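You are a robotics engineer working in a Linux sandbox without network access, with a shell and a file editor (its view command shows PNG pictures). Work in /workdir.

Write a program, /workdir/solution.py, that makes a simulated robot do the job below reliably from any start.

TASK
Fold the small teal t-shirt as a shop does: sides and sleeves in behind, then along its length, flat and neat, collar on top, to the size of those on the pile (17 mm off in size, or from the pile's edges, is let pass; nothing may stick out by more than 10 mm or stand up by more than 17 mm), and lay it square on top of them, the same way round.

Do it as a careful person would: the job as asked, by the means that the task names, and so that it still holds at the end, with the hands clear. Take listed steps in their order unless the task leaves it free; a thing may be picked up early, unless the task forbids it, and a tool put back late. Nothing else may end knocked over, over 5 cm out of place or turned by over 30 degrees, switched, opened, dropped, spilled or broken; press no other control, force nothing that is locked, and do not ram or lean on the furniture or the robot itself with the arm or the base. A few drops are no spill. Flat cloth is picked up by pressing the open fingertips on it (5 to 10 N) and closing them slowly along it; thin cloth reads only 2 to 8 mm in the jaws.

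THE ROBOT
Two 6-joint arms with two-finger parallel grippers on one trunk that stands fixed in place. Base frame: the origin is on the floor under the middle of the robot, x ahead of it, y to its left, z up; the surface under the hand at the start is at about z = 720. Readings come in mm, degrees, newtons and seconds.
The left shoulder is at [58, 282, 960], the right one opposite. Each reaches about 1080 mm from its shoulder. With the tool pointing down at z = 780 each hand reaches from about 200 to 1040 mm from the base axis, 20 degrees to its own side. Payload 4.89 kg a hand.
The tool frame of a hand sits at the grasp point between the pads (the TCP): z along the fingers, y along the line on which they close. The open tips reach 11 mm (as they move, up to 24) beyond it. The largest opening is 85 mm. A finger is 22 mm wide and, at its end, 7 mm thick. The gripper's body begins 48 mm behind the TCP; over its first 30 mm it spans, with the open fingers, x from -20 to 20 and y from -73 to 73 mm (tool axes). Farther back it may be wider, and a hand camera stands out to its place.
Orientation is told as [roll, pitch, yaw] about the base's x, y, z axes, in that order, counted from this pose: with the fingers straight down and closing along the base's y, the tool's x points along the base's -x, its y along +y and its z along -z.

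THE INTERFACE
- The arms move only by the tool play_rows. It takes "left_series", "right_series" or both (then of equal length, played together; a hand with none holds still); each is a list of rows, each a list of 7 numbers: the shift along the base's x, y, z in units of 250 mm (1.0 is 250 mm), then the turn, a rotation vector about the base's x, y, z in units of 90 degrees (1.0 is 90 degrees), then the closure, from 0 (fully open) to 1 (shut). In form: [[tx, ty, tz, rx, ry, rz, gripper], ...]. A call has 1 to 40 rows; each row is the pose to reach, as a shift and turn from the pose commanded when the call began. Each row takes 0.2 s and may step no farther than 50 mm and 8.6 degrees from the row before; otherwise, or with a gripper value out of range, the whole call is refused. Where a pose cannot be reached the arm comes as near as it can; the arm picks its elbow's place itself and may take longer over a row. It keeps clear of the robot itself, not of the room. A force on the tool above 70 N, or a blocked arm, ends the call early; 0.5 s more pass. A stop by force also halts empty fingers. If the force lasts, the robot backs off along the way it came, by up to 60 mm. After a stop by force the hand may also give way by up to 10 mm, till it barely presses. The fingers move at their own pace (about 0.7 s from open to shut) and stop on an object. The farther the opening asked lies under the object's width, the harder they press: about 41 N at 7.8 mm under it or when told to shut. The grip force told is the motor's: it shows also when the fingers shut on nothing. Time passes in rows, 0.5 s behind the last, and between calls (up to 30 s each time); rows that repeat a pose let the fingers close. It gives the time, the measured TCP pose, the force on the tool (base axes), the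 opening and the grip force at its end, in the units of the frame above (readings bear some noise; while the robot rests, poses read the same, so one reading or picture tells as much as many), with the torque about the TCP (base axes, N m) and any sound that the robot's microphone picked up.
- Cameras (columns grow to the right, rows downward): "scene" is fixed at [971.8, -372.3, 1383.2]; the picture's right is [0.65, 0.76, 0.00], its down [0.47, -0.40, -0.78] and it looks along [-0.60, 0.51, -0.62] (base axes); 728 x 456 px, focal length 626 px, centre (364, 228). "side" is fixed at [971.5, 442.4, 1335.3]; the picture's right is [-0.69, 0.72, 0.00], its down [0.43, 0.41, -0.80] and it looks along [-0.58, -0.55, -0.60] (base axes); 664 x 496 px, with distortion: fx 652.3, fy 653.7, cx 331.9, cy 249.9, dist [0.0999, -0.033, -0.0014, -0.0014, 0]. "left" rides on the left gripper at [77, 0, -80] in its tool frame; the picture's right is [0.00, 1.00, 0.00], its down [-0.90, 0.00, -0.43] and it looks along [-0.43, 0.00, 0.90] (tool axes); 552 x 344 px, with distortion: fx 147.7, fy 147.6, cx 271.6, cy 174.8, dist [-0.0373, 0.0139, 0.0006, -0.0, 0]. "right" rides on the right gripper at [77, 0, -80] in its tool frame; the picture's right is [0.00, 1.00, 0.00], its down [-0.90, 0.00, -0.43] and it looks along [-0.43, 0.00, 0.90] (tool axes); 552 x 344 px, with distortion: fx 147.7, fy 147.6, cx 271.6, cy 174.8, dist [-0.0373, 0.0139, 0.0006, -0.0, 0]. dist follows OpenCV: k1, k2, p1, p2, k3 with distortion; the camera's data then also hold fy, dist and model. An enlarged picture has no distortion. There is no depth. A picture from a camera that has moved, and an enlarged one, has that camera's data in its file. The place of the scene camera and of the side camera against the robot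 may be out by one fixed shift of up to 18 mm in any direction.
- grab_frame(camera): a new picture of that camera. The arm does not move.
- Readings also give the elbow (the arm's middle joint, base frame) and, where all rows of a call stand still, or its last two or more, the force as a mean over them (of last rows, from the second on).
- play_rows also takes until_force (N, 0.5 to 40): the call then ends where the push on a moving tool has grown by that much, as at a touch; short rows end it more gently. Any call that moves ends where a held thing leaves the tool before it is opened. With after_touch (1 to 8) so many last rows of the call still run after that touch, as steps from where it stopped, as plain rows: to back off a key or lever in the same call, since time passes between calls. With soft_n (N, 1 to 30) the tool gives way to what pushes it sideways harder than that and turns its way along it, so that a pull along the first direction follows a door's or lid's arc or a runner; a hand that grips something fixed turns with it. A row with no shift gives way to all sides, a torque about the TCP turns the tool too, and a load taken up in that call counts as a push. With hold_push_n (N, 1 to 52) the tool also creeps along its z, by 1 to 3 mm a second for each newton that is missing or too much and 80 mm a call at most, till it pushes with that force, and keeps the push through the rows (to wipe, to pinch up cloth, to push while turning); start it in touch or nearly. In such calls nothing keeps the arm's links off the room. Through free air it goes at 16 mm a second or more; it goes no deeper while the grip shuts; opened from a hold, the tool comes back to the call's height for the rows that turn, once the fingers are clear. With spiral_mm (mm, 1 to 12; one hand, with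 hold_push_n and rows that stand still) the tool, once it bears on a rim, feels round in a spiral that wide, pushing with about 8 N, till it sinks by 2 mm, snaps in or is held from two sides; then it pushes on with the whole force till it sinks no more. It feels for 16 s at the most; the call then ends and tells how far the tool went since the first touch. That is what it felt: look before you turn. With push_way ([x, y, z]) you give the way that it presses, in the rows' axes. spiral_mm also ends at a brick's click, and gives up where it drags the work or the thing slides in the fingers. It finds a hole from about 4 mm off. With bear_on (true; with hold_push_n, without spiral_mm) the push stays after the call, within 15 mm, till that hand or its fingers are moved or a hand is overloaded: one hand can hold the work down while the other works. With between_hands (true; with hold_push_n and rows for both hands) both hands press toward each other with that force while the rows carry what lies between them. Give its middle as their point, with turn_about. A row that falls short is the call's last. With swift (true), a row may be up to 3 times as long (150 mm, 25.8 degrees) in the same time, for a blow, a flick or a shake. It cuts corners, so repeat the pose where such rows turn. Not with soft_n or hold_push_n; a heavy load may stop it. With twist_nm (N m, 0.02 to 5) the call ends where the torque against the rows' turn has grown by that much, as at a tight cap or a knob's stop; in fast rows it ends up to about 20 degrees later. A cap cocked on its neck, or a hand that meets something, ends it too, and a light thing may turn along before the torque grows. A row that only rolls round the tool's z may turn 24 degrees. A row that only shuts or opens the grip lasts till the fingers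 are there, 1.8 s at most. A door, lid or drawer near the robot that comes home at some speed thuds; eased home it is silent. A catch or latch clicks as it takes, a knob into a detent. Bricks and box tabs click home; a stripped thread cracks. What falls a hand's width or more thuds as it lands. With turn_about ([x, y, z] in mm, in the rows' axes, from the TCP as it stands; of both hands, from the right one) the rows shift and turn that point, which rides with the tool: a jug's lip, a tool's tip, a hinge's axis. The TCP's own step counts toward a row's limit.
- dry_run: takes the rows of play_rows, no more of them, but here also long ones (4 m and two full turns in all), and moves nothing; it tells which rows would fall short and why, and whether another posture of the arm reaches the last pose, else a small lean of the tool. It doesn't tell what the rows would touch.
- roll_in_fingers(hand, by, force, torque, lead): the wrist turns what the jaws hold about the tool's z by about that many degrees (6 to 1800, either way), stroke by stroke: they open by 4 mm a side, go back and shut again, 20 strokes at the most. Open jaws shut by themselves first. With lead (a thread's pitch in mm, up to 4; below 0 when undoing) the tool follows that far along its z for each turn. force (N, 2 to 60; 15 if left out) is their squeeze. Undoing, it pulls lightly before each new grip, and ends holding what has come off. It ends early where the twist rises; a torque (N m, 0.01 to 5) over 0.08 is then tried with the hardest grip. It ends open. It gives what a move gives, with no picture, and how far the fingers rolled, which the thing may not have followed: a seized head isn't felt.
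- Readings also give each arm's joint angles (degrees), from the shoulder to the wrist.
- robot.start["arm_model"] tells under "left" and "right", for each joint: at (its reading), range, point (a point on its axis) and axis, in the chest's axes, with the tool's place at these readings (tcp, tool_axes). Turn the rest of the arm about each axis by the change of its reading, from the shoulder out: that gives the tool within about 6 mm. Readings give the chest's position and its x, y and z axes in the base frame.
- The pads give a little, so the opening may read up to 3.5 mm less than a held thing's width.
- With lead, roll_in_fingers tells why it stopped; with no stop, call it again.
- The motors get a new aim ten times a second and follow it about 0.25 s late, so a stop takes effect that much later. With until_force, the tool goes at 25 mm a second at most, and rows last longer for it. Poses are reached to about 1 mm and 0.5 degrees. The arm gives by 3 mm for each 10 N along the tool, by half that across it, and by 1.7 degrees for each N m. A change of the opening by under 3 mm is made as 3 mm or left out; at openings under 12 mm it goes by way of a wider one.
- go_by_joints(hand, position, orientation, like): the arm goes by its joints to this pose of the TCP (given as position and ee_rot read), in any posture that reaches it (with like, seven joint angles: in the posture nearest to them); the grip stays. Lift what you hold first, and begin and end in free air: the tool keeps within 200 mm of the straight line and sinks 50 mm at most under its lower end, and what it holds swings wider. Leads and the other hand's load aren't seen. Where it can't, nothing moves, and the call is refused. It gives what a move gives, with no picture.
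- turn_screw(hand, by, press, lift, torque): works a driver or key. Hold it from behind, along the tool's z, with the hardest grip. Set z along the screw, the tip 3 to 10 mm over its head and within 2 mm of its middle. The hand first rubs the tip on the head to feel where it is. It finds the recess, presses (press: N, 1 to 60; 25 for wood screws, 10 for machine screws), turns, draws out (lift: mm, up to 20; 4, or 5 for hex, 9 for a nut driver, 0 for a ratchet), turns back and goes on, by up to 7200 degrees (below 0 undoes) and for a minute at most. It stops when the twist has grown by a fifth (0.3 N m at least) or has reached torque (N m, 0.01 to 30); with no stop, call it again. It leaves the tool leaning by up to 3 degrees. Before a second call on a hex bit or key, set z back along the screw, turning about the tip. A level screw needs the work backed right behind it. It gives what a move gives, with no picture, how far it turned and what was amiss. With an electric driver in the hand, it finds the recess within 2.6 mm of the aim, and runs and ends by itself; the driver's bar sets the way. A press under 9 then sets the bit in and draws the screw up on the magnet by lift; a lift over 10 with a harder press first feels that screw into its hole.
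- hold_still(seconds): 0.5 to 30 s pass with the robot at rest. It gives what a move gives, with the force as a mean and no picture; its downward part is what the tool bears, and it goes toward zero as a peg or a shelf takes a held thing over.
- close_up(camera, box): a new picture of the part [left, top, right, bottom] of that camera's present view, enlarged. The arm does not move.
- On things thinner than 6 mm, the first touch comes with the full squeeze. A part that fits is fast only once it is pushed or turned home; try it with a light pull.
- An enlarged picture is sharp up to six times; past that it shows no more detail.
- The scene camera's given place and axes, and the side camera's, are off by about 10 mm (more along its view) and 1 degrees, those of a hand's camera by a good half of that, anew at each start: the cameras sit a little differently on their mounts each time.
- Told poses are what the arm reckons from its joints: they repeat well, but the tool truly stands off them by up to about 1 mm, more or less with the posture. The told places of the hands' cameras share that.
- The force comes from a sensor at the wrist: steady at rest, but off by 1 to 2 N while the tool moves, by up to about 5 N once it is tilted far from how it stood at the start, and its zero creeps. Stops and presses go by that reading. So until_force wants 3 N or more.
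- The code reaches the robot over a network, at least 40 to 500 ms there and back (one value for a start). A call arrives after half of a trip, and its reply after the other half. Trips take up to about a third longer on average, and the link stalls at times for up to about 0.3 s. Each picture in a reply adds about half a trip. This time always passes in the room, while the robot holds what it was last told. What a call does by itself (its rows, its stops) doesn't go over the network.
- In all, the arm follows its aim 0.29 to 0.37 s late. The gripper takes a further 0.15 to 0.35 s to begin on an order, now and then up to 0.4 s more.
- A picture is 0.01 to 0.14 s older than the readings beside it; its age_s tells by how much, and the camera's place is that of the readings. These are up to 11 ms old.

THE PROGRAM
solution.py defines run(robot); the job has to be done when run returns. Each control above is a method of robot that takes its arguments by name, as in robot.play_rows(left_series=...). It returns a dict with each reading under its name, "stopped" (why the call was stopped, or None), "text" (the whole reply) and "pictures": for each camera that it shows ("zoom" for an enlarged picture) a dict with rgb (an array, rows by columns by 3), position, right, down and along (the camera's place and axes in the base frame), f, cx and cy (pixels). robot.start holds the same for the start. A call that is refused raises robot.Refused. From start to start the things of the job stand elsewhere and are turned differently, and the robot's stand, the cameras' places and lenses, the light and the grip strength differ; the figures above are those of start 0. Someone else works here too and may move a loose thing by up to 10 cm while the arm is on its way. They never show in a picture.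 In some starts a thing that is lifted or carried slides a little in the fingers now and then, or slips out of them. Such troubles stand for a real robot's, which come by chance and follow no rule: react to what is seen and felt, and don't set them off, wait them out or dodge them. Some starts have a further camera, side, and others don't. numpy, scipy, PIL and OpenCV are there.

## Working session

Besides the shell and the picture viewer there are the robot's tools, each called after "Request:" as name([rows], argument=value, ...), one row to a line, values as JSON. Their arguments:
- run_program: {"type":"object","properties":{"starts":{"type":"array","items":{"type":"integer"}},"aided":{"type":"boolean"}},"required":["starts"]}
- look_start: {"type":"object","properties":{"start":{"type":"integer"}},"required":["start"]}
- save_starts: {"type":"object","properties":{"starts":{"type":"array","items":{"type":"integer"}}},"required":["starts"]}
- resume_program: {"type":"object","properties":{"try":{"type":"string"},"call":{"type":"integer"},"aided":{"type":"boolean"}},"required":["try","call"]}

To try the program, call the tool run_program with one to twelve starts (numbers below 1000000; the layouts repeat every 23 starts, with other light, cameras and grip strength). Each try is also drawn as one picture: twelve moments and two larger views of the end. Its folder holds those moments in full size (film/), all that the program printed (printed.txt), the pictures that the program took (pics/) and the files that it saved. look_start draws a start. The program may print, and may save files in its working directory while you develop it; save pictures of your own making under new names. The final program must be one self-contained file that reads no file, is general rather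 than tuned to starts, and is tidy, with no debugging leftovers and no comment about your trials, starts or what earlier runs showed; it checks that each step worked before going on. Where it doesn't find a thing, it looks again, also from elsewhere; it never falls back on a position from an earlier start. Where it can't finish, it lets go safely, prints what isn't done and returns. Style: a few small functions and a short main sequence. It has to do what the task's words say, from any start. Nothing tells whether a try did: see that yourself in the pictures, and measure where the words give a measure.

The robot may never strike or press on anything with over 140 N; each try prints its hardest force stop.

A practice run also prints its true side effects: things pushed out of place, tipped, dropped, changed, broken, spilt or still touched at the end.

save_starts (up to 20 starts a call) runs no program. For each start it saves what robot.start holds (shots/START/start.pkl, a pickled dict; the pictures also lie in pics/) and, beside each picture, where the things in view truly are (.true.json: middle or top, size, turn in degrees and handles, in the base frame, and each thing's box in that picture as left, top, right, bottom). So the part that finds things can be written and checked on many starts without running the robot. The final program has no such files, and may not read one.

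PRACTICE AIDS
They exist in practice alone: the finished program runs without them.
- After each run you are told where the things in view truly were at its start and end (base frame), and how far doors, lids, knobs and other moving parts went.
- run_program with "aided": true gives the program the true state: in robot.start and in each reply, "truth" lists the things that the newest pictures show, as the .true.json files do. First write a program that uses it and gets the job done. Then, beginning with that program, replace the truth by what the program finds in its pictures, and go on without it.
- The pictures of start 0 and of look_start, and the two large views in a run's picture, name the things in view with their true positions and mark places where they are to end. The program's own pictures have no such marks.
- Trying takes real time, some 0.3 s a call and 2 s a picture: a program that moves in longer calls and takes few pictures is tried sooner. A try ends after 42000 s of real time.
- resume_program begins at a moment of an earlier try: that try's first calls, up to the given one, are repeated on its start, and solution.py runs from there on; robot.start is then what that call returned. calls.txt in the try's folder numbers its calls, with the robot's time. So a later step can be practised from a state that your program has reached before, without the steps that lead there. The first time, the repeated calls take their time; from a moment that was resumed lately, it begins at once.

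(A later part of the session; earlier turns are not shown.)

```bash
cd /workdir/dev; for s in 1183 1206 1229 1191 1214 1177 1182 1184 1186 1188 1192 1176; do echo "== $s"; grep -E "PRINT|handy|= hold|Traceback|Error|push_pile|slide_pile" ../runs/034_start$s/log.txt | cut -c1-230; done
```

```text
== 1183
   = handy 80 120 10s
135 [3443s t=326.2] __enter__>within_reach>slide_pile>approach l[250 386 300 0 33 9] F[0.2 0.4 -1.0] w85.3 r[291 -399 118 9 0 0] F[0.3 0.2 0.5] w85.3  
136 [3444s t=327.3] __enter__>within_reach>slide_pile r[291 -398 83 9 0 0] F[0.5 -0.2 1.0] w85.3  
137 [3448s t=330.7] __enter__>within_reach>slide_pile r[291 -399 49 9 0 0] F[0.6 0.2 0.4] w85.3 stopped in row 14 (right hand): the force on the tool change 
138 [3464s t=336.2] __enter__>within_reach>slide_pile r[195 -294 44 9 0 0] F[0.6 -3.8 6.9] w85.7  
139 [3467s t=337.5] __enter__>within_reach>slide_pile r[193 -293 102 9 0 0] F[0.3 0.1 -0.1] w85.3  
140 [3471s t=341.4] slide_pile>look_at_pile>view_from>approach l[250 386 300 0 33 9] F[-1.6 0.7 -0.3] w85.3 r[191 -251 377 0 0 0] F[0.5 0.5 -0.1] w85.3  
141 close_up right within_reach>slide_pile>look_at_pile>view_from
   = hold l -29 24 66 lack 14; r -19 24 -66 lack 11;
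165 [4307s t=418.5] __exit__>within_reach>push_pile>approach l[250 386 300 0 37 -5] F[-1.2 -0.1 -0.4] w85.3 r[47 -317 108 9 11 -15] F[0.2 0.5 1.1] w85.3  
166 [4333s t=424.8] __exit__>within_reach>push_pile r[115 -306 108 9 17 -10] F[0.0 0.7 1.0] w85.3  
167 [4337s t=431.0] __exit__>within_reach>push_pile>approach l[250 386 300 0 33 9] F[-1.2 0.0 -0.6] w85.3 r[252 -155 107 -81 6 -35] F[0.2 1.0 1.1] w85.3  
168 [4353s t=436.3] __exit__>within_reach>push_pile r[267 -262 107 -81 6 -35] F[0.7 1.9 0.3] w85.3  
== 1206
   = handy 80 120 10s
140 [3313s t=314.3] __enter__>within_reach>slide_pile>approach l[250 386 300 0 33 9] F[0.9 0.4 0.1] w85.2 r[290 -402 125 9 0 0] F[0.4 0.2 0.5] w85.2  
141 [3314s t=315.3] __enter__>within_reach>slide_pile r[291 -402 89 9 0 0] F[0.7 0.2 0.2] w85.2  
142 [3319s t=319.1] __enter__>within_reach>slide_pile r[291 -402 49 9 0 0] F[0.5 0.0 -0.5] w85.2 stopped in row 16 (right hand): the force on the tool change 
143 [3334s t=324.5] __enter__>within_reach>slide_pile r[194 -298 43 9 0 0] F[-0.1 -4.3 7.6] w85.6  
144 [3337s t=325.7] __enter__>within_reach>slide_pile r[192 -297 100 9 0 0] F[0.1 0.0 -0.6] w85.2  
145 [3341s t=329.5] slide_pile>look_at_pile>view_from>approach l[250 386 300 0 33 9] F[0.6 0.0 -0.3] w85.2 r[191 -255 377 0 0 0] F[0.2 -0.1 -0.3] w85.2  
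146 close_up right within_reach>slide_pile>look_at_pile>view_from
   = hold l -29 24 66 lack 11; r -19 24 -66 lack 10;
170 [4055s t=404.3] __exit__>within_reach>push_pile>approach l[250 386 300 0 36 -2] F[1.1 1.2 -0.5] w85.2 r[45 -320 107 9 8 -12] F[0.4 -1.1 -0.6] w85.2  
171 [4091s t=409.5] __exit__>within_reach>push_pile r[113 -310 106 9 16 -9] F[0.4 -1.0 -1.1] w85.2  
172 [4095s t=414.5] __exit__>within_reach>push_pile>approach l[250 386 300 0 33 8] F[1.3 0.1 -0.5] w85.2 r[249 -157 107 -81 6 -34] F[-0.1 -1.3 -1.5] w85.2  
173 [4126s t=419.8] __exit__>within_reach>push_pile r[266 -264 107 -81 6 -34] F[0.4 -1.2 -1.7] w85.2  
PRINT Not done: the shirt lies on the pile, but is off the pile's size or edges
== 1229
   = handy 120 90 11s
135 [3623s t=324.2] __enter__>within_reach>slide_pile>approach l[250 385 301 0 31 8] F[-0.9 -0.8 -2.0] w84.8 r[292 -402 126 9 0 0] F[0.0 1.2 -0.2] w85.2  
136 [3624s t=325.2] __enter__>within_reach>slide_pile r[293 -402 91 9 0 0] F[0.0 0.0 -0.5] w85.2  
137 [3629s t=329.2] __enter__>within_reach>slide_pile r[293 -402 49 9 0 0] F[-0.2 0.0 0.3] w85.2 stopped in row 17 (right hand): the force on the tool change 
138 [3644s t=334.6] __enter__>within_reach>slide_pile r[162 -332 43 9 1 0] F[0.5 -3.9 8.1] w85.5  
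139 [3647s t=335.8] __enter__>within_reach>slide_pile r[160 -331 101 9 0 0] F[-0.3 0.0 -0.7] w85.2  
140 [3651s t=339.7] slide_pile>look_at_pile>view_from>approach l[250 385 301 0 31 8] F[-0.6 -0.9 -2.0] w84.8 r[159 -290 377 0 0 0] F[0.0 0.0 -0.3] w85.2  
141 close_up right within_reach>slide_pile>look_at_pile>view_from
   = hold l -17 3 66 lack 0; r 2 3 -66 lack 0;
165 [4306s t=416.2] __exit__>within_reach>push_pile>approach l[250 385 301 0 30 12] F[-0.2 -0.8 -1.9] w85.2 r[117 -369 190 5 17 3] F[0.7 0.3 -0.2] w84.8  ["right hand out of reach, approached as far as the arm can: row 12 (row 12:
166 [4328s t=419.5] __exit__>within_reach>push_pile r[28 -352 1 10 5 -33] F[-1.3 -3.0 7.3] w83.2 stopped in row 13 (right hand): the force on the tool passed 
PRINT Not done: the pile could not be pushed back to its place
== 1191
   = handy 40 90 8s
129 [3193s t=266.8] __enter__>within_reach>slide_pile>approach l[249 385 300 0 10 2] F[0.9 0.1 -0.8] w84.7 r[282 -373 123 2 0 0] F[-1.1 -0.1 0.3] w84.7  
130 [3194s t=267.7] __enter__>within_reach>slide_pile r[281 -373 89 2 0 0] F[-0.4 -0.5 -0.4] w84.7  
131 [3199s t=271.4] __enter__>within_reach>slide_pile r[282 -373 49 2 0 0] F[-0.2 -0.2 0.1] w84.7 stopped in row 16 (right hand): the force on the tool change 
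132 [3212s t=275.4] __enter__>within_reach>slide_pile r[241 -286 43 2 0 0] F[-2.5 -3.8 8.4] w86.1  
133 [3215s t=276.5] __enter__>within_reach>slide_pile r[239 -284 101 2 0 0] F[-0.6 -0.3 -0.7] w84.7  
134 [3218s t=279.6] slide_pile>look_at_pile>view_from>approach l[249 385 299 0 10 2] F[0.6 -0.5 -1.2] w84.7 r[238 -242 378 0 0 0] F[-0.7 -0.5 -0.1] w84.7  
135 close_up right within_reach>slide_pile>look_at_pile>view_from
   = hold l -17 3 66 lack 0; r 5 3 -66 lack 0;
159 [4010s t=348.3] __exit__>within_reach>push_pile>approach l[249 385 300 0 10 3] F[0.8 0.0 -0.6] w85.1 r[197 -353 234 0 11 0] F[-0.9 -0.2 -0.3] w85.1  ["right hand out of reach, approached as far as the arm can: row 7 (row 7: th
160 [4012s t=349.2] __exit__>within_reach>push_pile r[196 -353 234 0 11 0] F[-0.7 -0.4 -0.2] w85.1  ["right hand out of reach, approached as far as the arm can: row 1 (row 1: the arm would meet the robot's body; short by 28.0 mm a
PRINT Not done: the pile could not be pushed back to its place
== 1214
   = handy 40 90 8s
133 [3582s t=301.8] __enter__>within_reach>slide_pile>approach l[250 386 301 0 11 2] F[-0.2 0.9 -0.2] w85.3 r[282 -352 120 2 1 0] F[-0.2 0.5 0.2] w85.3  
134 [3583s t=303.0] __enter__>within_reach>slide_pile r[282 -352 84 2 1 0] F[0.7 0.8 -0.1] w85.3  
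135 [3587s t=306.6] __enter__>within_reach>slide_pile r[282 -352 48 2 1 0] F[0.6 0.7 0.1] w85.3 stopped in row 14 (right hand): the force on the tool change 
136 [3601s t=310.9] __enter__>within_reach>slide_pile r[240 -265 43 2 1 -1] F[-1.6 -4.0 7.8] w86.4  
137 [3605s t=312.2] __enter__>within_reach>slide_pile r[239 -263 100 2 1 0] F[0.2 0.2 -1.0] w85.3  
138 [3609s t=315.5] slide_pile>look_at_pile>view_from>approach l[249 386 301 0 11 2] F[-0.1 1.0 -0.5] w85.3 r[237 -221 377 0 0 1] F[0.4 0.2 -0.5] w85.3  
139 close_up right within_reach>slide_pile>look_at_pile>view_from
   = hold l -17 3 66 lack 0; r 5 3 -66 lack 0;
163 [4318s t=390.1] __exit__>within_reach>push_pile>approach l[250 387 302 0 12 1] F[-0.1 1.0 0.6] w84.8 r[178 -333 212 2 12 1] F[0.5 0.4 0.8] w85.3  ["right hand out of reach, approached as far as the arm can: row 8 (row 8: the a
164 [4319s t=391.3] __exit__>within_reach>push_pile r[179 -334 212 2 12 1] F[0.2 0.9 1.0] w85.3  ["right hand out of reach, approached as far as the arm can: row 1 (row 1: the arm would meet the robot's body; short by 28.0 mm and 
PRINT Not done: the pile could not be pushed back to its place
== 1177
   = handy 0 60 2s
117 [3296s t=260.8] __enter__>within_reach>slide_pile>approach l[250 386 301 0 0 0] F[-0.5 -0.4 -0.3] w85.1 r[220 -375 122 -5 0 0] F[-0.2 -0.1 0.2] w85.1  
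118 [3297s t=262.0] __enter__>within_reach>slide_pile r[220 -375 88 -5 0 0] F[-0.1 -0.4 0.2] w85.1  
119 [3301s t=265.8] __enter__>within_reach>slide_pile r[220 -375 49 -5 0 0] F[-0.6 -0.3 0.0] w85.1 stopped in row 15 (right hand): the force on the tool change 
120 [3311s t=269.2] __enter__>within_reach>slide_pile r[227 -317 44 -5 0 0] F[-0.7 -4.2 7.6] w85.5  
121 [3315s t=270.6] __enter__>within_reach>slide_pile r[226 -315 100 -5 0 0] F[-0.1 -0.2 -0.2] w85.1  
122 [3318s t=273.4] slide_pile>look_at_pile>view_from>approach l[250 386 301 0 0 0] F[-0.6 -0.1 -0.3] w85.1 r[224 -272 376 0 0 0] F[0.1 -0.2 -0.3] w85.1  
123 close_up right within_reach>slide_pile>look_at_pile>view_from
   = hold l -8 45 66 lack 0; r 5 45 -66 lack 0;
147 [4082s t=346.2] __exit__>within_reach>push_pile>approach l[250 386 301 0 0 0] F[-0.4 -0.1 0.2] w85.1 r[237 -189 106 -95 -3 -35] F[0.6 -1.0 1.0] w85.1  
148 [4101s t=350.6] __exit__>within_reach>push_pile r[232 -236 106 -95 -3 -35] F[0.2 -1.1 1.3] w85.1  
== 1182
   = handy 0 60 2s
120 [3291s t=275.6] __enter__>within_reach>slide_pile>approach l[250 385 300 0 6 -6] F[0.1 -0.3 -0.1] w84.6 r[281 -410 126 9 6 -6] F[0.5 -1.0 0.1] w84.6  
121 [3292s t=277.1] __enter__>within_reach>slide_pile r[282 -409 90 9 0 -9] F[0.8 -0.1 0.0] w84.6  
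122 [3296s t=280.7] __enter__>within_reach>slide_pile r[282 -409 56 9 0 -9] F[0.7 -0.2 0.9] w84.6 stopped in row 14 (right hand): the force on the tool change 
123 [3307s t=284.0] __enter__>within_reach>slide_pile r[273 -354 42 9 0 -8] F[2.1 -3.4 7.1] w83.9  
124 [3311s t=285.3] __enter__>within_reach>slide_pile r[272 -353 99 9 0 -8] F[0.3 -0.8 -0.6] w84.6  
125 [3314s t=288.4] slide_pile>look_at_pile>view_from>approach l[250 385 301 0 0 0] F[-0.3 0.3 -0.2] w84.6 r[271 -309 376 0 5 2] F[0.2 -0.5 0.2] w84.6  
126 close_up right within_reach>slide_pile>look_at_pile>view_from
   = hold l -22 45 66 lack 0; r -12 45 -66 lack 2;
151 [4136s t=371.5] __exit__>within_reach>push_pile>approach l[252 -239 111 -80 6 -37] F[0.6 0.3 -0.5] w85.0 r[249 -384 296 0 0 -3] F[0.6 0.2 0.6] w85.0  
152 [4156s t=375.7] __exit__>within_reach>push_pile l[258 -272 111 -80 6 -34] F[0.5 -0.1 -0.7] w85.0  
== 1184
PRINT Beginning anew: the shirt slipped from the fingers
PRINT Beginning anew: the shirt lies face up
   = handy 0 120 4s
216 [5970s t=523.2] __enter__>within_reach>slide_pile>approach l[249 385 300 0 0 0] F[-0.3 -0.6 -0.1] w85.1 r[325 -438 122 -5 0 0] F[0.8 0.1 0.4] w85.1  
217 [5971s t=524.4] __enter__>within_reach>slide_pile r[325 -437 87 -5 0 0] F[0.6 1.0 0.2] w85.1  
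218 [5976s t=528.3] __enter__>within_reach>slide_pile r[326 -438 49 -5 0 0] F[0.6 0.8 -0.5] w85.1 stopped in row 15 (right hand): the force on the tool change 
219 [5989s t=533.2] __enter__>within_reach>slide_pile r[337 -320 44 -5 0 0] F[-0.6 -3.7 7.5] w85.5  
220 [5993s t=534.6] __enter__>within_reach>slide_pile r[335 -318 100 -5 0 0] F[0.3 0.8 -0.3] w85.1  
221 [5995s t=537.4] slide_pile>look_at_pile>view_from>approach l[249 385 300 0 0 0] F[-0.4 -0.2 0.1] w85.1 r[335 -276 377 0 0 0] F[0.6 1.0 0.2] w85.1  
222 close_up right within_reach>slide_pile>look_at_pile>view_from
   = hold l -14 45 66 lack 0; r 5 45 -66 lack 0;
246 [6637s t=612.8] __exit__>within_reach>push_pile>approach l[249 385 299 0 0 0] F[-0.1 -0.4 -0.4] w85.1 r[348 -194 106 -95 -3 -35] F[1.2 0.5 0.0] w85.1  
247 [6669s t=618.2] __exit__>within_reach>push_pile r[338 -299 106 -95 -3 -35] F[2.0 0.1 0.0] w85.1  
PRINT Not done: the shirt lies on the pile, but not with its front on top
== 1186
   = handy 0 0 0s
   = hold l -26 24 66 lack 0; r -16 24 -66 lack 0;
== 1188
   = handy 0 60 2s
123 [3015s t=259.5] __enter__>within_reach>slide_pile>approach l[250 385 300 0 0 -9] F[-0.1 -0.4 -1.0] w85.3 r[281 -365 122 18 0 -9] F[0.2 -0.9 0.0] w85.3  
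124 [3016s t=260.7] __enter__>within_reach>slide_pile r[281 -365 87 18 0 -9] F[1.7 -0.3 0.6] w85.3  
125 [3020s t=264.2] __enter__>within_reach>slide_pile r[281 -364 53 18 0 -5] F[0.7 -1.0 0.7] w85.3 stopped in row 14 (right hand): the force on the tool change 
126 [3030s t=267.4] __enter__>within_reach>slide_pile r[264 -310 42 18 1 -5] F[1.2 -4.0 7.5] w84.8  
127 [3033s t=268.6] __enter__>within_reach>slide_pile r[262 -309 98 18 0 -5] F[1.7 0.6 0.0] w85.3  
128 [3036s t=271.4] slide_pile>look_at_pile>view_from>approach l[250 385 301 0 0 0] F[-0.3 -0.3 -0.5] w85.3 r[260 -267 377 0 0 0] F[0.3 -0.4 0.4] w85.3  
129 close_up right within_reach>slide_pile>look_at_pile>view_from
   = hold l -19 45 66 lack 0; r -9 45 -66 lack 3;
154 [3960s t=349.4] __exit__>within_reach>push_pile>approach l[249 385 301 0 0 0] F[0.2 -0.8 0.0] w85.3 r[225 -199 107 -71 11 -33] F[0.9 -0.2 1.0] w83.2  
155 [3982s t=353.4] __exit__>within_reach>push_pile r[237 -232 107 -71 11 -33] F[0.6 0.1 0.6] w83.2  
== 1192
   = handy 120 0 4s
117 [2745s t=230.3] __enter__>within_reach>slide_pile>approach l[249 385 300 0 0 0] F[-0.2 -0.1 0.2] w85.1 r[322 -416 123 -2 0 0] F[-0.5 1.1 0.8] w85.1  
118 [2746s t=231.2] __enter__>within_reach>slide_pile r[322 -416 88 -2 0 0] F[0.5 0.6 0.4] w85.1  
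119 [2751s t=234.9] __enter__>within_reach>slide_pile r[323 -416 49 -2 0 0] F[0.6 0.5 0.1] w85.1 stopped in row 15 (right hand): the force on the tool change 
120 [2765s t=239.6] __enter__>within_reach>slide_pile r[204 -412 44 -2 0 0] F[4.4 0.7 6.6] w85.7  
121 [2768s t=240.7] __enter__>within_reach>slide_pile r[202 -412 100 -2 0 0] F[0.1 0.5 0.0] w85.1  
122 [2770s t=243.2] slide_pile>look_at_pile>view_from>approach l[250 385 300 0 0 0] F[0.1 -0.2 0.3] w85.1 r[200 -371 377 0 0 0] F[0.1 0.5 -0.4] w85.1  
123 close_up right within_reach>slide_pile>look_at_pile>view_from
   = hold l -14 45 66 lack 0; r -1 45 -66 lack 0;
147 [3620s t=308.7] __exit__>within_reach>push_pile>approach l[249 385 300 0 -3 0] F[0.2 0.0 0.7] w85.1 r[53 -405 107 -2 32 -1] F[-1.2 -0.5 -0.4] w85.1  
148 [3621s t=310.3] __exit__>within_reach>push_pile r[52 -405 -5 -2 34 -1] F[-1.1 -0.4 -0.9] w85.1  ["right hand out of reach, approached as far as the arm can: row 4 (row 4: the arm would meet the robot's body; short by 4.0 mm an
PRINT Not done: the pile could not be pushed back to its place
== 1176
   = handy 0 0 1s
   = hold l -8 45 66 lack 0; r 2 45 -66 lack 0;
```

```bash
cd /workdir/dev; cat end.py; python3 hs.py 034
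```

```text
import sys
from fin import *
exec(open('p_act.py').read())
def last_pile(L):
    m=re.findall(r'= look_at_pile Box\(centre=\((.*?)\), axis=\((.*?)\), length=\((.*?)\), width=\((.*?)\)\)',L)[-1]
    return Box(*[np.array(eval(x)) for x in m])
if __name__=='__main__':
  run=sys.argv[1]; S=sys.argv[2:] or sorted([d.split('start')[1] for d in glob.glob(f'../runs/{run}_start*')],key=int); ims=[]
  for s in S:
    d=f'../runs/{run}_start{s}'; a,P=pics(d); L=open(d+'/log.txt').read(); m=packet_of(L)
    fn=[p for p in P if 'check_result' in p[1]][-1:]
    if not fn: print(s,'no end',re.findall('PRINT.*',L)); continue
    h=m[-1]; pile=last_pile(L); b=framed(a,pile.centre,pile.axis); p=fn[0]
    pts=shirt_points(b,dict(load(p[2]),hand=p[3]),h+12,centre=(0,0),half=(170,150),res=1.0)
    x=np.percentile(pts[:,0],(.03,99.97)); y=np.percentile(pts[:,1],(.03,99.97))
    pr=profile(pts,np.zeros(2),AHEAD,[-85,-40,0,40,75])
    sh=[pts[abs(pts[:,1]-c)<3][:,0].max() for c in(72,-72)]
    out='s%-3s size %3.0f x %3.0f | near %3.0f far %3.0f left %3.0f right %3.0f | L %s R %s shoulders %3.0f %3.0f'%(s,np.ptp(x),np.ptp(y),-x[0]-114.5,x[1]-114.5,y[1]-94.5,-y[0]-94.5,(pr[:,1]-94.5).round().astype(int),(-pr[:,0]-94.5).round().astype(int),*sh)
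    t=re.findall(r'^      T (\[\[.*?\]\]) neck (\[.*?\]) open \S+ top (\S+)',L,re.M)
    if t:
        Q=np.array(eval(t[-1][0])+[eval(t[-1][1])],float); F=lambda q:'(%d %d)'%((q[:2]-pile.centre)@pile.axis,(q[:2]-pile.centre)@perp(pile.axis))
        out+=' hem '+F(Q[0])+F(Q[1])+' neck '+F(Q[4])+' top %d'%(float(t[-1][2])-782)
    print(out)
    im=tile(b,p[2],p[3],(0,0),(150,125),0.8,h+12,f's{s}',0); cv2.rectangle(im,(156-118,187-143),(156+118,187+143),(255,255,255),1); ims.append(im)
  mont(ims,6,'v.png',(312,375))
034_start1176  L3  W160 acr  62 -65 sl  -7   2 F  9.8  5.5 w 7.3 7.3 -> 6.9 6.9 | hemL    8    9   19 | hemR   -9  -25  -24 | shL  -1  -7  -8 | shR  10   4   4 | neck   3 -10 -13
034_start1177  L4  W164 acr  63 -61 sl  -8   5 F  6.6 13.0 w 5.9 6.3 -> 5.2 5.9 | hemL   41   77   69 | hemR  -40  -35  -49 | shL -20 -17 -29 | shR  11  15   4 | neck  -5  -3 -11
034_start1182  L9  W168 acr  59 -70 sl -21 -12 F  7.0 12.2 w 5.9 5.9 -> 5.9 5.5 | hemL    6   16   27 | hemR  -45  -46  -58 | shL -11 -20 -28 | shR   3   3   7 | neck  15  12  12
034_start1183  L10 W170 acr  59 -69 sl -29 -18 F  7.2 16.4 w 5.8 6.5 -> 5.0 6.1 | hemL   46   88   82 | hemR   -6  -33  -38 | shL  -6  -4  -3 | shR -39 -39 -30 | neck   7   6  -2
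034_start1184  L11 W171 acr  59 -62 sl -14   5 F  9.6 16.5 w 6.8 7.2 -> 6.1 6.8 | hemL   -1  -21  -31 | hemR   14   20   19 | shL  51  49  46 | shR  -8 -10 -18 | neck -13  -9 -16
034_start1186  L13 W166 acr  60 -72 sl -25 -15 F  9.1  8.2 w 4.3 6.1 -> 4.3 6.1 | hemL   33   36   45 | hemR  -36  -40  -43 | shL  44  41  43 | shR -67 -65 -46 | neck  12   4  -4
034_start1188  L15 W166 acr  60 -69 sl -18  -9 F  7.9 12.0 w 7.1 6.9 -> 7.1 6.9 | hemL   -2   13   25 | hemR  -15  -36  -40 | shL -15 -10  -7 | shR -15 -12 -11 | neck  10  10   8
034_start1191  L18 W168 acr  60 -61 sl -16   4 F  8.0 14.7 w 6.5 6.5 -> 5.5 6.5 | hemL   -1    9   15 | hemR  -21  -27  -43 | shL -36 -41 -37 | shR  -1   1  16 | neck  -2  -7  -5
034_start1192  L19 W166 acr  60 -65 sl -13  -1 F  9.1 14.1 w 6.5 6.1 -> 5.5 6.1 | hemL   16   43   33 | hemR   -1  -16  -24 | shL   7   4   0 | shR  -8  -6  -9 | neck  -4  -3 -13
034_start1206  L10 W171 acr  60 -69 sl -29 -19 F  7.8 13.9 w 3.6 6.0 -> 3.2 6.0 | hemL   41   60   73 | hemR   -7  -31  -33 | shL -37 -33 -32 | shR  31  39  35 | neck  -3   0 -11
034_start1214  L18 W162 acr  61 -61 sl -17   4 F  5.8 13.8 w 6.8 6.5 -> 6.5 6.5 | hemL    3   25   25 | hemR    1  -21  -40 | shL -28 -26 -33 | shR -21 -16 -19 | neck -10  -5 -12
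034_start1229  L10 W153 acr  61 -63 sl -16   1 F  5.9 14.6 w 6.4 6.0 -> 5.6 6.0 | hemL   34   41   48 | hemR   -8  -20  -30 | shL  50  53  51 | shR -61 -58 -54 | neck  -3   1  -2
```

```bash
cd /workdir/dev; python3 end.py 034; grep -E "FRAME|look_at_pile Box|= packet" ../runs/034_start1188/log.txt | cut -c1-250; tail -12 ../runs/034_start1229/log.txt | cut -c1-400
```

```text
s1176 size 232 x 178 | near  -2 far   6 left -10 right  -0 | L [-10 -14 -12 -10 -10] R [-12 -10  -6  -2   2] shoulders 103 106 hem (85 18)(91 -25) neck (106 -16) top 31
s1177 size 233 x 197 | near   2 far   2 left   4 right   4 | L [-4 -2  0  4  4] R [-12 -10  -2   2   6] shoulders 109 105 hem (101 21)(80 -100) neck (106 -62) top 29
s1182 size 228 x 192 | near  -2 far   2 left   0 right   2 | L [-12 -10  -6  -2   2] R [-10  -8  -2   4   0] shoulders 107 106 hem (91 -16)(62 -101) neck (107 -31) top 29
s1183 size 231 x 201 | near   4 far  -2 left  10 right   2 | L [-4  0  4 10 10] R [-6 -6  0  2  2] shoulders 102 101 hem (172 -31)(126 -159) neck (169 -118) top 34
s1184 size 236 x 182 | near   0 far   6 left  -6 right  -0 | L [-8 -8 -6 -8 -6] R [-4 -2  0  0  0] shoulders 110 107 hem (101 -145)(70 -90) neck (110 -129) top 29
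s1186 size 226 x 198 | near -12 far  10 left   8 right   2 | L [-10  -8  -4   2   8] R [-8 -8 -6  0  2] shoulders 115 115 hem (101 46)(86 -42) neck (120 -3) top 32
s1188 size 228 x 183 | near   6 far  -6 left  -2 right  -4 | L [-6 -4 -2 -4  0] R [-10  -6  -6  -2 -10] shoulders  96  96 hem (69 -25)(63 -95) neck (86 -49) top 33
s1191 size 219 x 190 | near -10 far   0 left  -0 right   2 | L [-14 -12  -6  -2   0] R [-6 -8 -2  0  4] shoulders 108 107 hem (98 14)(106 -42) neck (108 -5) top 29
s1192 size 229 x 189 | near   2 far  -2 left  -4 right   4 | L [-6 -4 -4 -6 -4] R [-12  -8  -4   2   6] shoulders 106  97 hem (90 32)(77 -21) neck (102 -11) top 34
s1206 size 248 x 191 | near   4 far  14 left   4 right  -2 | L [4 6 6 4 2] R [-22 -12  -6  -2  -2] shoulders 119 111 hem (154 -38)(123 -146) neck (193 -121) top 32
s1214 size 229 x 193 | near  -4 far   4 left  -2 right   6 | L [-12  -6  -2  -2 -10] R [-10  -6  -4   0   6] shoulders 105 111 hem (85 23)(93 -42) neck (112 -14) top 34
s1229 size 229 x 178 | near  -6 far   6 left   2 right -12 | L [-14 -10  -6  -2   2] R [-16 -14 -12 -12 -14] shoulders 110 114 hem (93 54)(97 -27) neck (104 5) top 35
FRAME [[0.0, 0.0, 720.0], 0.0, {"left": [0.0, 0.0, 0.0, 0.0, 0.0, 0.0], "right": [0.0, 0.0, 0.0, 0.0, 0.0, 0.0]}]
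FRAME [[427.4, 142.7, 720.0], -0.5, {"left": [0.0, 0.0, 0.0, 0.0, 0.0, 0.0], "right": [0.0, 0.0, 0.0, 0.0, 0.0, 0.0]}]
FRAME [[431.3, 140.3, 720.0], 0.0, {"left": [-1.67, -0.94, 5.73, 0.55, 0.48, 0.54], "right": [-6.24, 0.31, 6.61, 0.18, 0.24, -0.36]}]
   = look_at_pile Box(centre=([ 272., -223.]), axis=([0.83, 0.55]), length=(226.56031958870517), width=(186.3941066201105))
   = look_at_pile Box(centre=([ 271.77, -223.15]), axis=([0.83, 0.55]), length=(227.10648916845508), width=(185.83996318467973))
FRAME [[431.3, 278.3, 720.0], 0.0, {"left": [-1.67, -0.94, 5.73, 0.55, 0.48, 0.54], "right": [-6.24, 0.31, 6.61, 0.18, 0.24, -0.36]}]
   = look_at_pile Box(centre=([ 280.72, -365.54]), axis=([0.95, 0.31]), length=(225.66508644391865), width=(187.75460399129028))
   = look_at_pile Box(centre=([ 268.05, -321.95]), axis=([0.95, 0.32]), length=(225.7596103159657), width=(188.34291870089672))
   = packet Box(centre=array([99.74647052, -4.13027912]), axis=array([0.99978306, 0.02082879]), length=np.float64(216.27352605508716), width=np.float64(166.13104224804187)) Box(centre=array([ 268.05039422, -321.94926598]), axis=array([0.94761194, 0.3
      T [[257, -270, 74], [264, -344, 68], [185, -278, 72], [218, -377, 76]] neck [276, -317, 64] open 0.26 top 813.0
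159 [4296s t=405.9] _run_code>pat l[250 385 301 0 31 8] F[-0.8 -0.4 -2.0] w85.2 r[248 -385 297 -1 0 0] F[-0.1 0.1 -0.7] w84.8  
160 close_up scene _run_code>pat>_zoom
161 close_up side _run_code>pat>_zoom
162 [4301s t=410.2] check_result>look>view_from>approach l[250 386 301 0 31 8] F[-0.8 -0.7 -1.9] w85.2 r[159 -302 378 0 0 0] F[-0.1 0.3 -0.2] w84.8  
163 close_up right check_result>look>view_from
164 [4303s t=412.9] __exit__>within_reach>withdraw l[250 386 301 0 31 8] F[-0.6 -0.8 -1.9] w85.2 r[248 -385 297 0 -1 0] F[0.1 0.1 -0.3] w84.8  
165 [4306s t=416.2] __exit__>within_reach>push_pile>approach l[250 385 301 0 30 12] F[-0.2 -0.8 -1.9] w85.2 r[117 -369 190 5 17 3] F[0.7 0.3 -0.2] w84.8  ["right hand out of reach, approached as far as the arm can: row 12 (row 12: the arm would meet the robot's body; short by 32.0 mm and 3.0 degrees)"]
166 [4328s t=419.5] __exit__>within_reach>push_pile r[28 -352 1 10 5 -33] F[-1.3 -3.0 7.3] w83.2 stopped in row 13 (right hand): the force on the tool passed 
      T [[244, -263, 78], [262, -343, 67], [180, -277, 73], [212, -375, 79]] neck [263, -309, 64] open 0.25 top 817.0
PRINT Not done: the pile could not be pushed back to its place
167 [4339s t=422.8] _run_code>withdraw l[250 385 300 0 32 8] F[-0.7 -0.5 -1.8] w85.2 r[250 -385 298 0 0 0] F[0.0 0.5 -0.3] w84.8  
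```

View /workdir/dev/v.png

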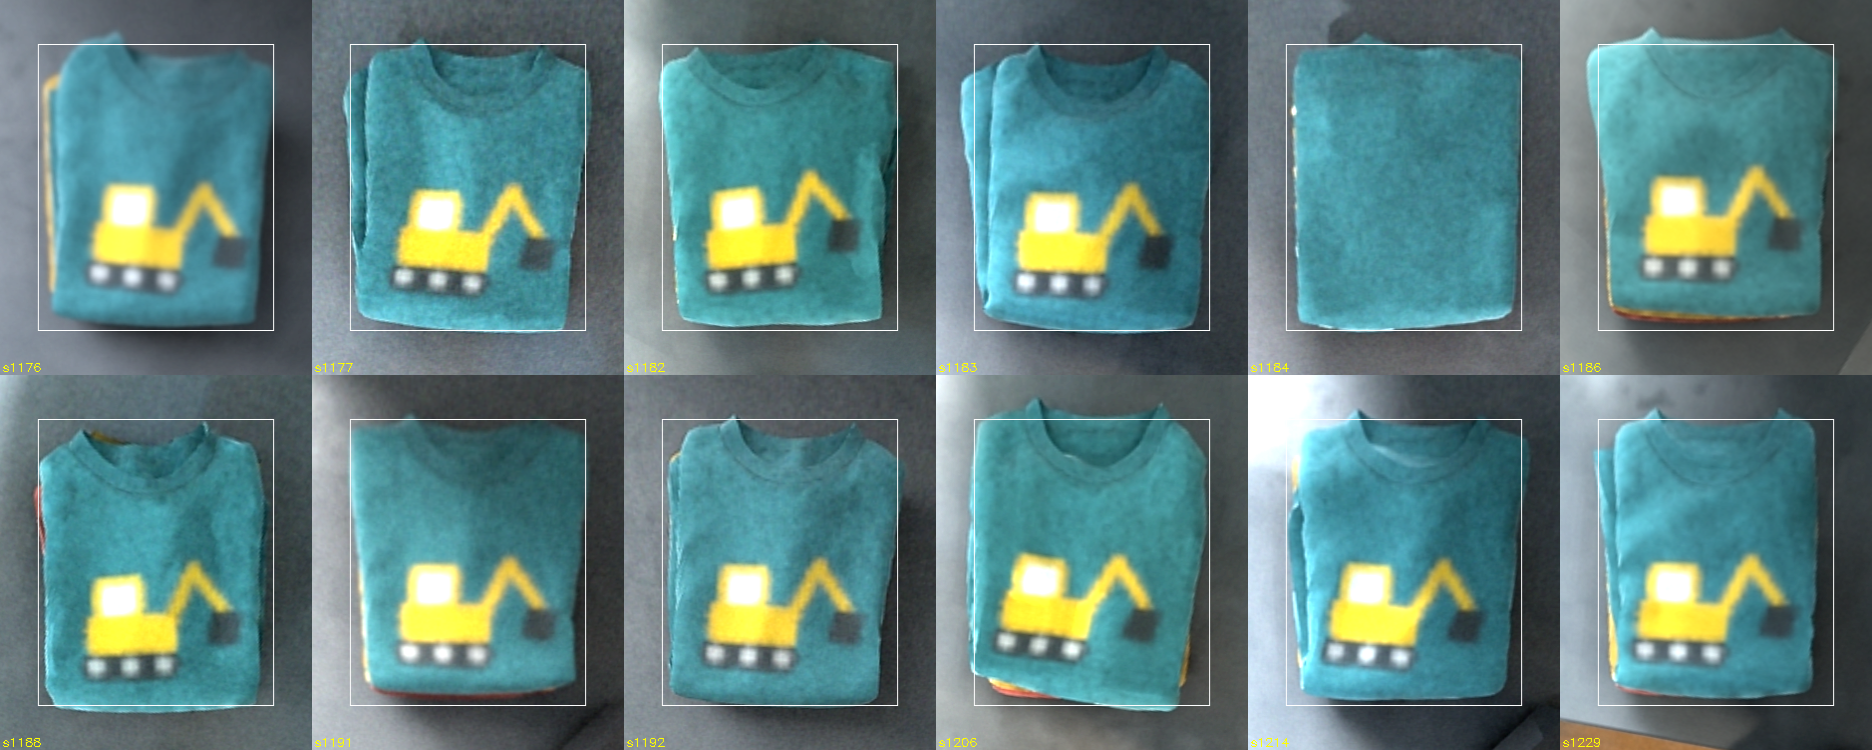

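View /workdir/runs/034_start1188/film.png

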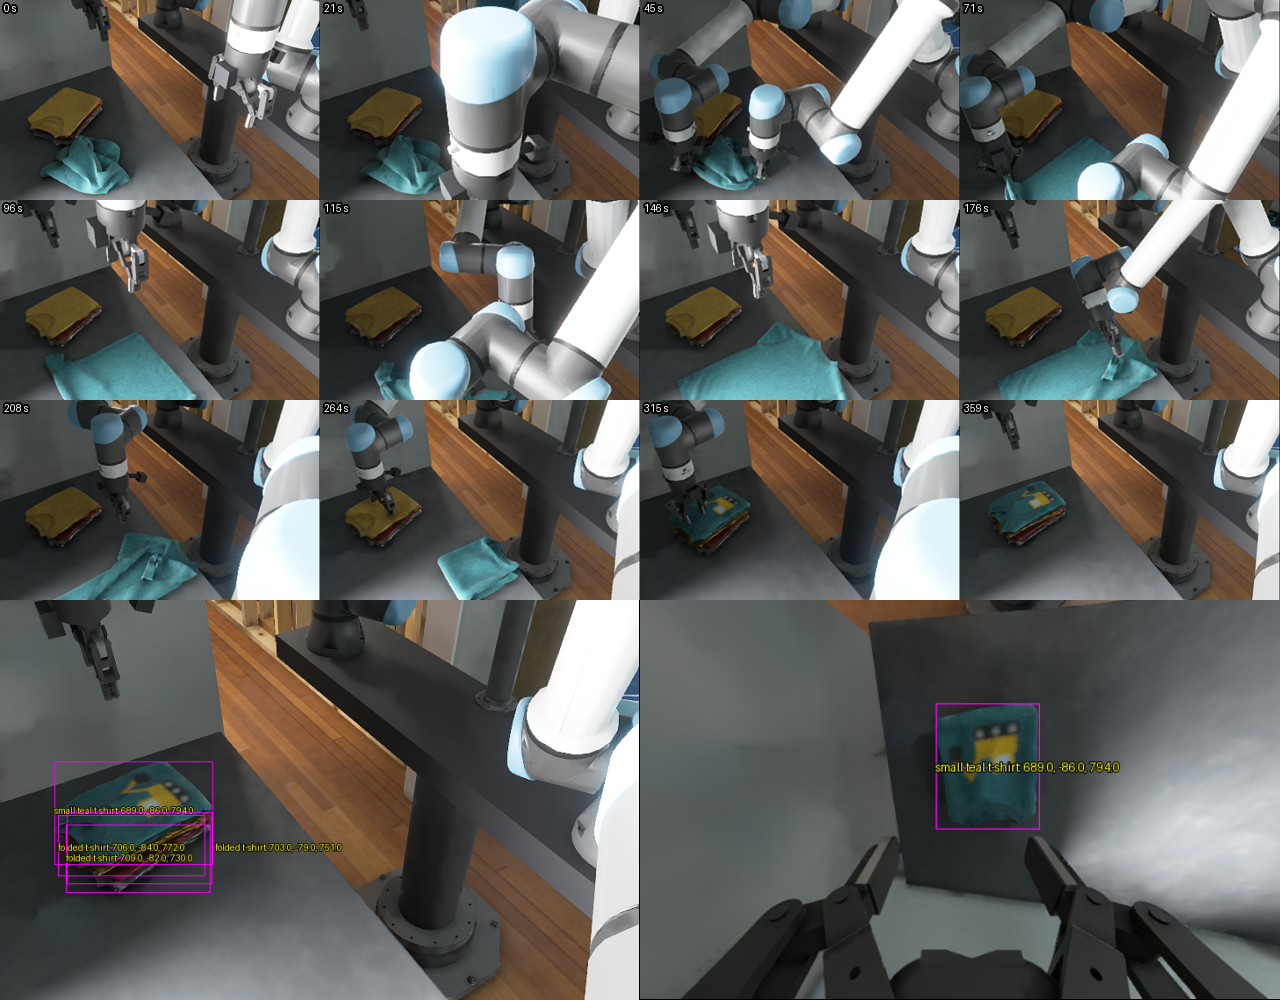

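```bash
cd /workdir/dev; tail -52 ../runs/034_start1188/log.txt | cut -c1-260; ls ../runs/034_start1188/pics | tail -12
```

```text
123 [3015s t=259.5] __enter__>within_reach>slide_pile>approach l[250 385 300 0 0 -9] F[-0.1 -0.4 -1.0] w85.3 r[281 -365 122 18 0 -9] F[0.2 -0.9 0.0] w85.3  
124 [3016s t=260.7] __enter__>within_reach>slide_pile r[281 -365 87 18 0 -9] F[1.7 -0.3 0.6] w85.3  
125 [3020s t=264.2] __enter__>within_reach>slide_pile r[281 -364 53 18 0 -5] F[0.7 -1.0 0.7] w85.3 stopped in row 14 (right hand): the force on the tool change 
126 [3030s t=267.4] __enter__>within_reach>slide_pile r[264 -310 42 18 1 -5] F[1.2 -4.0 7.5] w84.8  
127 [3033s t=268.6] __enter__>within_reach>slide_pile r[262 -309 98 18 0 -5] F[1.7 0.6 0.0] w85.3  
128 [3036s t=271.4] slide_pile>look_at_pile>view_from>approach l[250 385 301 0 0 0] F[-0.3 -0.3 -0.5] w85.3 r[260 -267 377 0 0 0] F[0.3 -0.4 0.4] w85.3  
129 close_up right within_reach>slide_pile>look_at_pile>view_from
   = look_at_pile Box(centre=([ 268.05, -321.95]), axis=([0.95, 0.32]), length=(225.7596103159657), width=(188.34291870089672))
   = packet Box(centre=array([99.74647052, -4.13027912]), axis=array([0.99978306, 0.02082879]), length=np.float64(216.27352605508716), width=np.float64(166.13104224804187)) Box(centre=array([ 268.05039422, -321.94926598]), axis=array([0.94761194, 0.31942388]),
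   = hold l -19 45 66 lack 0; r -9 45 -66 lack 3;
130 [3042s t=276.3] stack>stack>lift_packet>pinch>approach l[193 58 110 -89 -9 -19] F[1.2 0.7 -1.6] w41.6 r[196 -72 106 92 -8 -9] F[1.2 -0.6 -0.6] w41.2  
131 [3065s t=278.1] stack>lift_packet>pinch>touch_down l[194 58 2 -89 -9 -19] F[0.3 -0.9 6.3] w42.0 r[196 -72 1 91 -8 -10] F[0.4 -3.8 11.4] w42.8  
      T [[17, -13, 5], [25, -25, 5], [52, -23, 13], [82, -22, 15]] neck [6, -2, 2] open 0.24 top 766.0
   = touch_down {'left': 7.9, 'right': 12.0}
132 [3134s t=280.1] stack>stack>lift_packet>pinch l[194 58 17 -89 -9 -19] F[1.4 0.0 -2.0] w7.1 r[195 -72 13 91 -9 -10] F[0.9 0.1 0.0] w6.9  
      T [[32, -8, 5], [39, -20, 5], [65, -20, 13], [96, -19, 15]] neck [21, 4, 2] open 0.22 top 767.0
133 [3245s t=283.6] stack>stack>lift_packet l[128 57 322 -89 0 -19] F[0.7 -0.2 -2.6] w7.1 r[130 -73 319 91 2 -9] F[1.0 -0.1 0.3] w6.9  
      T [[112, 9, 148], [117, -40, 146], [117, -14, 175], [132, -15, 209]] neck [145, 7, 134] open 0.08 top 1067.0
134 [3484s t=292.2] stack>stack l[168 -289 82 -79 35 -15] F[0.9 -0.4 -1.7] w7.1 r[208 -411 79 103 45 -2] F[-1.0 -0.6 3.1] w6.9  
      T [[324, -277, 82], [358, -334, 69], [321, -312, 68], [295, -325, 84]] neck [357, -283, 64] open 0.25 top 823.0
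135 close_up scene stack>stack>_zoom
136 close_up side stack>stack>_zoom
137 [3553s t=294.7] stack>stack>let_go l[135 -299 90 -79 36 -15] F[0.4 -0.9 -2.2] w26.0 r[176 -422 86 104 45 -2] F[-0.7 -1.3 2.9] w25.6  
      T [[326, -276, 81], [359, -334, 69], [321, -311, 67], [296, -324, 84]] neck [357, -282, 64] open 0.26 top 822.0
138 [3558s t=295.9] stack>stack l[135 -249 160 -79 36 -15] F[0.5 -0.5 -2.3] w26.0 r[176 -422 156 104 45 -2] F[-0.5 -0.3 2.0] w25.6  
139 [3563s t=301.4] pat>pat>approach l[249 385 302 0 3 0] F[0.4 -0.2 -0.9] w85.3 r[205 -369 114 109 3 0] F[0.3 -0.2 0.9] w44.8  
140 [3670s t=307.9] pat>pat r[331 -326 106 109 0 -1] F[1.2 -0.1 0.4] w44.8  
      T [[333, -271, 74], [360, -334, 68], [322, -310, 67], [295, -324, 78]] neck [359, -283, 65] open 0.26 top 816.0
141 [3674s t=310.1] pat>pat>approach l[250 385 301 0 0 0] F[-0.6 -0.3 -0.7] w85.3 r[189 -321 114 109 0 -1] F[0.8 0.2 0.5] w44.8  
142 [3755s t=315.2] pat>pat r[316 -279 106 109 0 -1] F[0.3 -0.7 0.5] w44.8  
      T [[333, -271, 71], [360, -334, 67], [322, -309, 67], [294, -323, 78]] neck [361, -285, 64] open 0.27 top 816.0
143 [3758s t=317.6] pat>pat>approach l[249 385 301 0 -3 -15] F[0.7 0.1 -2.3] w85.3 r[220 -416 114 109 -2 -15] F[0.9 -0.6 -0.9] w44.8  
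144 [3844s t=326.6] pat>pat r[347 -373 66 109 0 -7] F[-1.2 -1.0 8.6] w45.6  
      T [[333, -272, 71], [360, -335, 67], [322, -310, 67], [294, -325, 77]] neck [360, -286, 64] open 0.27 top 816.0
145 [3868s t=328.1] pat>pat r[347 -373 107 109 0 -9] F[0.7 -0.9 0.1] w44.8  
      T [[333, -272, 71], [360, -335, 67], [322, -310, 67], [294, -324, 78]] neck [360, -286, 64] open 0.27 top 815.0
146 [3871s t=330.9] pat>pat>approach l[250 385 301 0 0 0] F[0.2 0.0 -0.5] w85.3 r[173 -274 113 109 0 0] F[1.0 -1.7 0.4] w44.8  
147 [3944s t=335.9] pat>pat r[300 -232 106 109 0 0] F[1.3 -0.2 1.1] w44.8  
      T [[333, -270, 72], [360, -335, 67], [322, -309, 67], [294, -324, 78]] neck [358, -283, 64] open 0.27 top 815.0
148 [3950s t=340.1] _run_code>pat l[249 385 301 0 0 -9] F[-0.3 -0.4 -1.7] w85.3 r[249 -384 297 0 -1 -9] F[0.6 -0.1 0.3] w83.2  
      T [[333, -270, 71], [360, -335, 67], [322, -309, 67], [294, -324, 78]] neck [358, -283, 64] open 0.27 top 815.0
149 close_up scene _run_code>pat>_zoom
150 close_up side _run_code>pat>_zoom
151 [3954s t=343.2] check_result>look>view_from>approach l[249 385 301 0 0 0] F[-0.3 -0.5 -0.5] w85.3 r[266 -292 377 0 0 0] F[0.6 -0.6 0.0] w83.2  
152 close_up right check_result>look>view_from
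153 [3957s t=345.5] __exit__>within_reach>withdraw l[249 385 301 0 0 -9] F[-0.4 -0.6 -1.4] w85.3 r[249 -384 297 0 0 -9] F[0.4 -1.0 0.7] w83.2  
154 [3960s t=349.4] __exit__>within_reach>push_pile>approach l[249 385 301 0 0 0] F[0.2 -0.8 0.0] w85.3 r[225 -199 107 -71 11 -33] F[0.9 -0.2 1.0] w83.2  
155 [3982s t=353.4] __exit__>within_reach>push_pile r[237 -232 107 -71 11 -33] F[0.6 0.1 0.6] w83.2  
      T [[342, -324, 72], [358, -392, 67], [325, -361, 67], [294, -369, 78]] neck [365, -341, 64] open 0.27 top 815.0
156 [3985s t=357.0] check_place>look>view_from>approach l[250 385 301 0 0 0] F[-0.5 -0.7 -0.6] w85.3 r[279 -335 377 0 0 0] F[0.6 0.1 -0.3] w83.2  
157 close_up right check_place>look>view_from
158 [3987s t=359.3] _run_code>withdraw l[249 385 301 0 0 -9] F[0.3 -0.2 -1.3] w85.3 r[249 -384 296 0 -1 -9] F[1.3 -0.7 0.0] w83.2  
165_zoom.json
165_zoom.png
166_zoom.json
166_zoom.png
182_zoom.json
182_zoom.png
183_zoom.json
183_zoom.png
185_zoom.json
185_zoom.png
191_zoom.json
191_zoom.png
```

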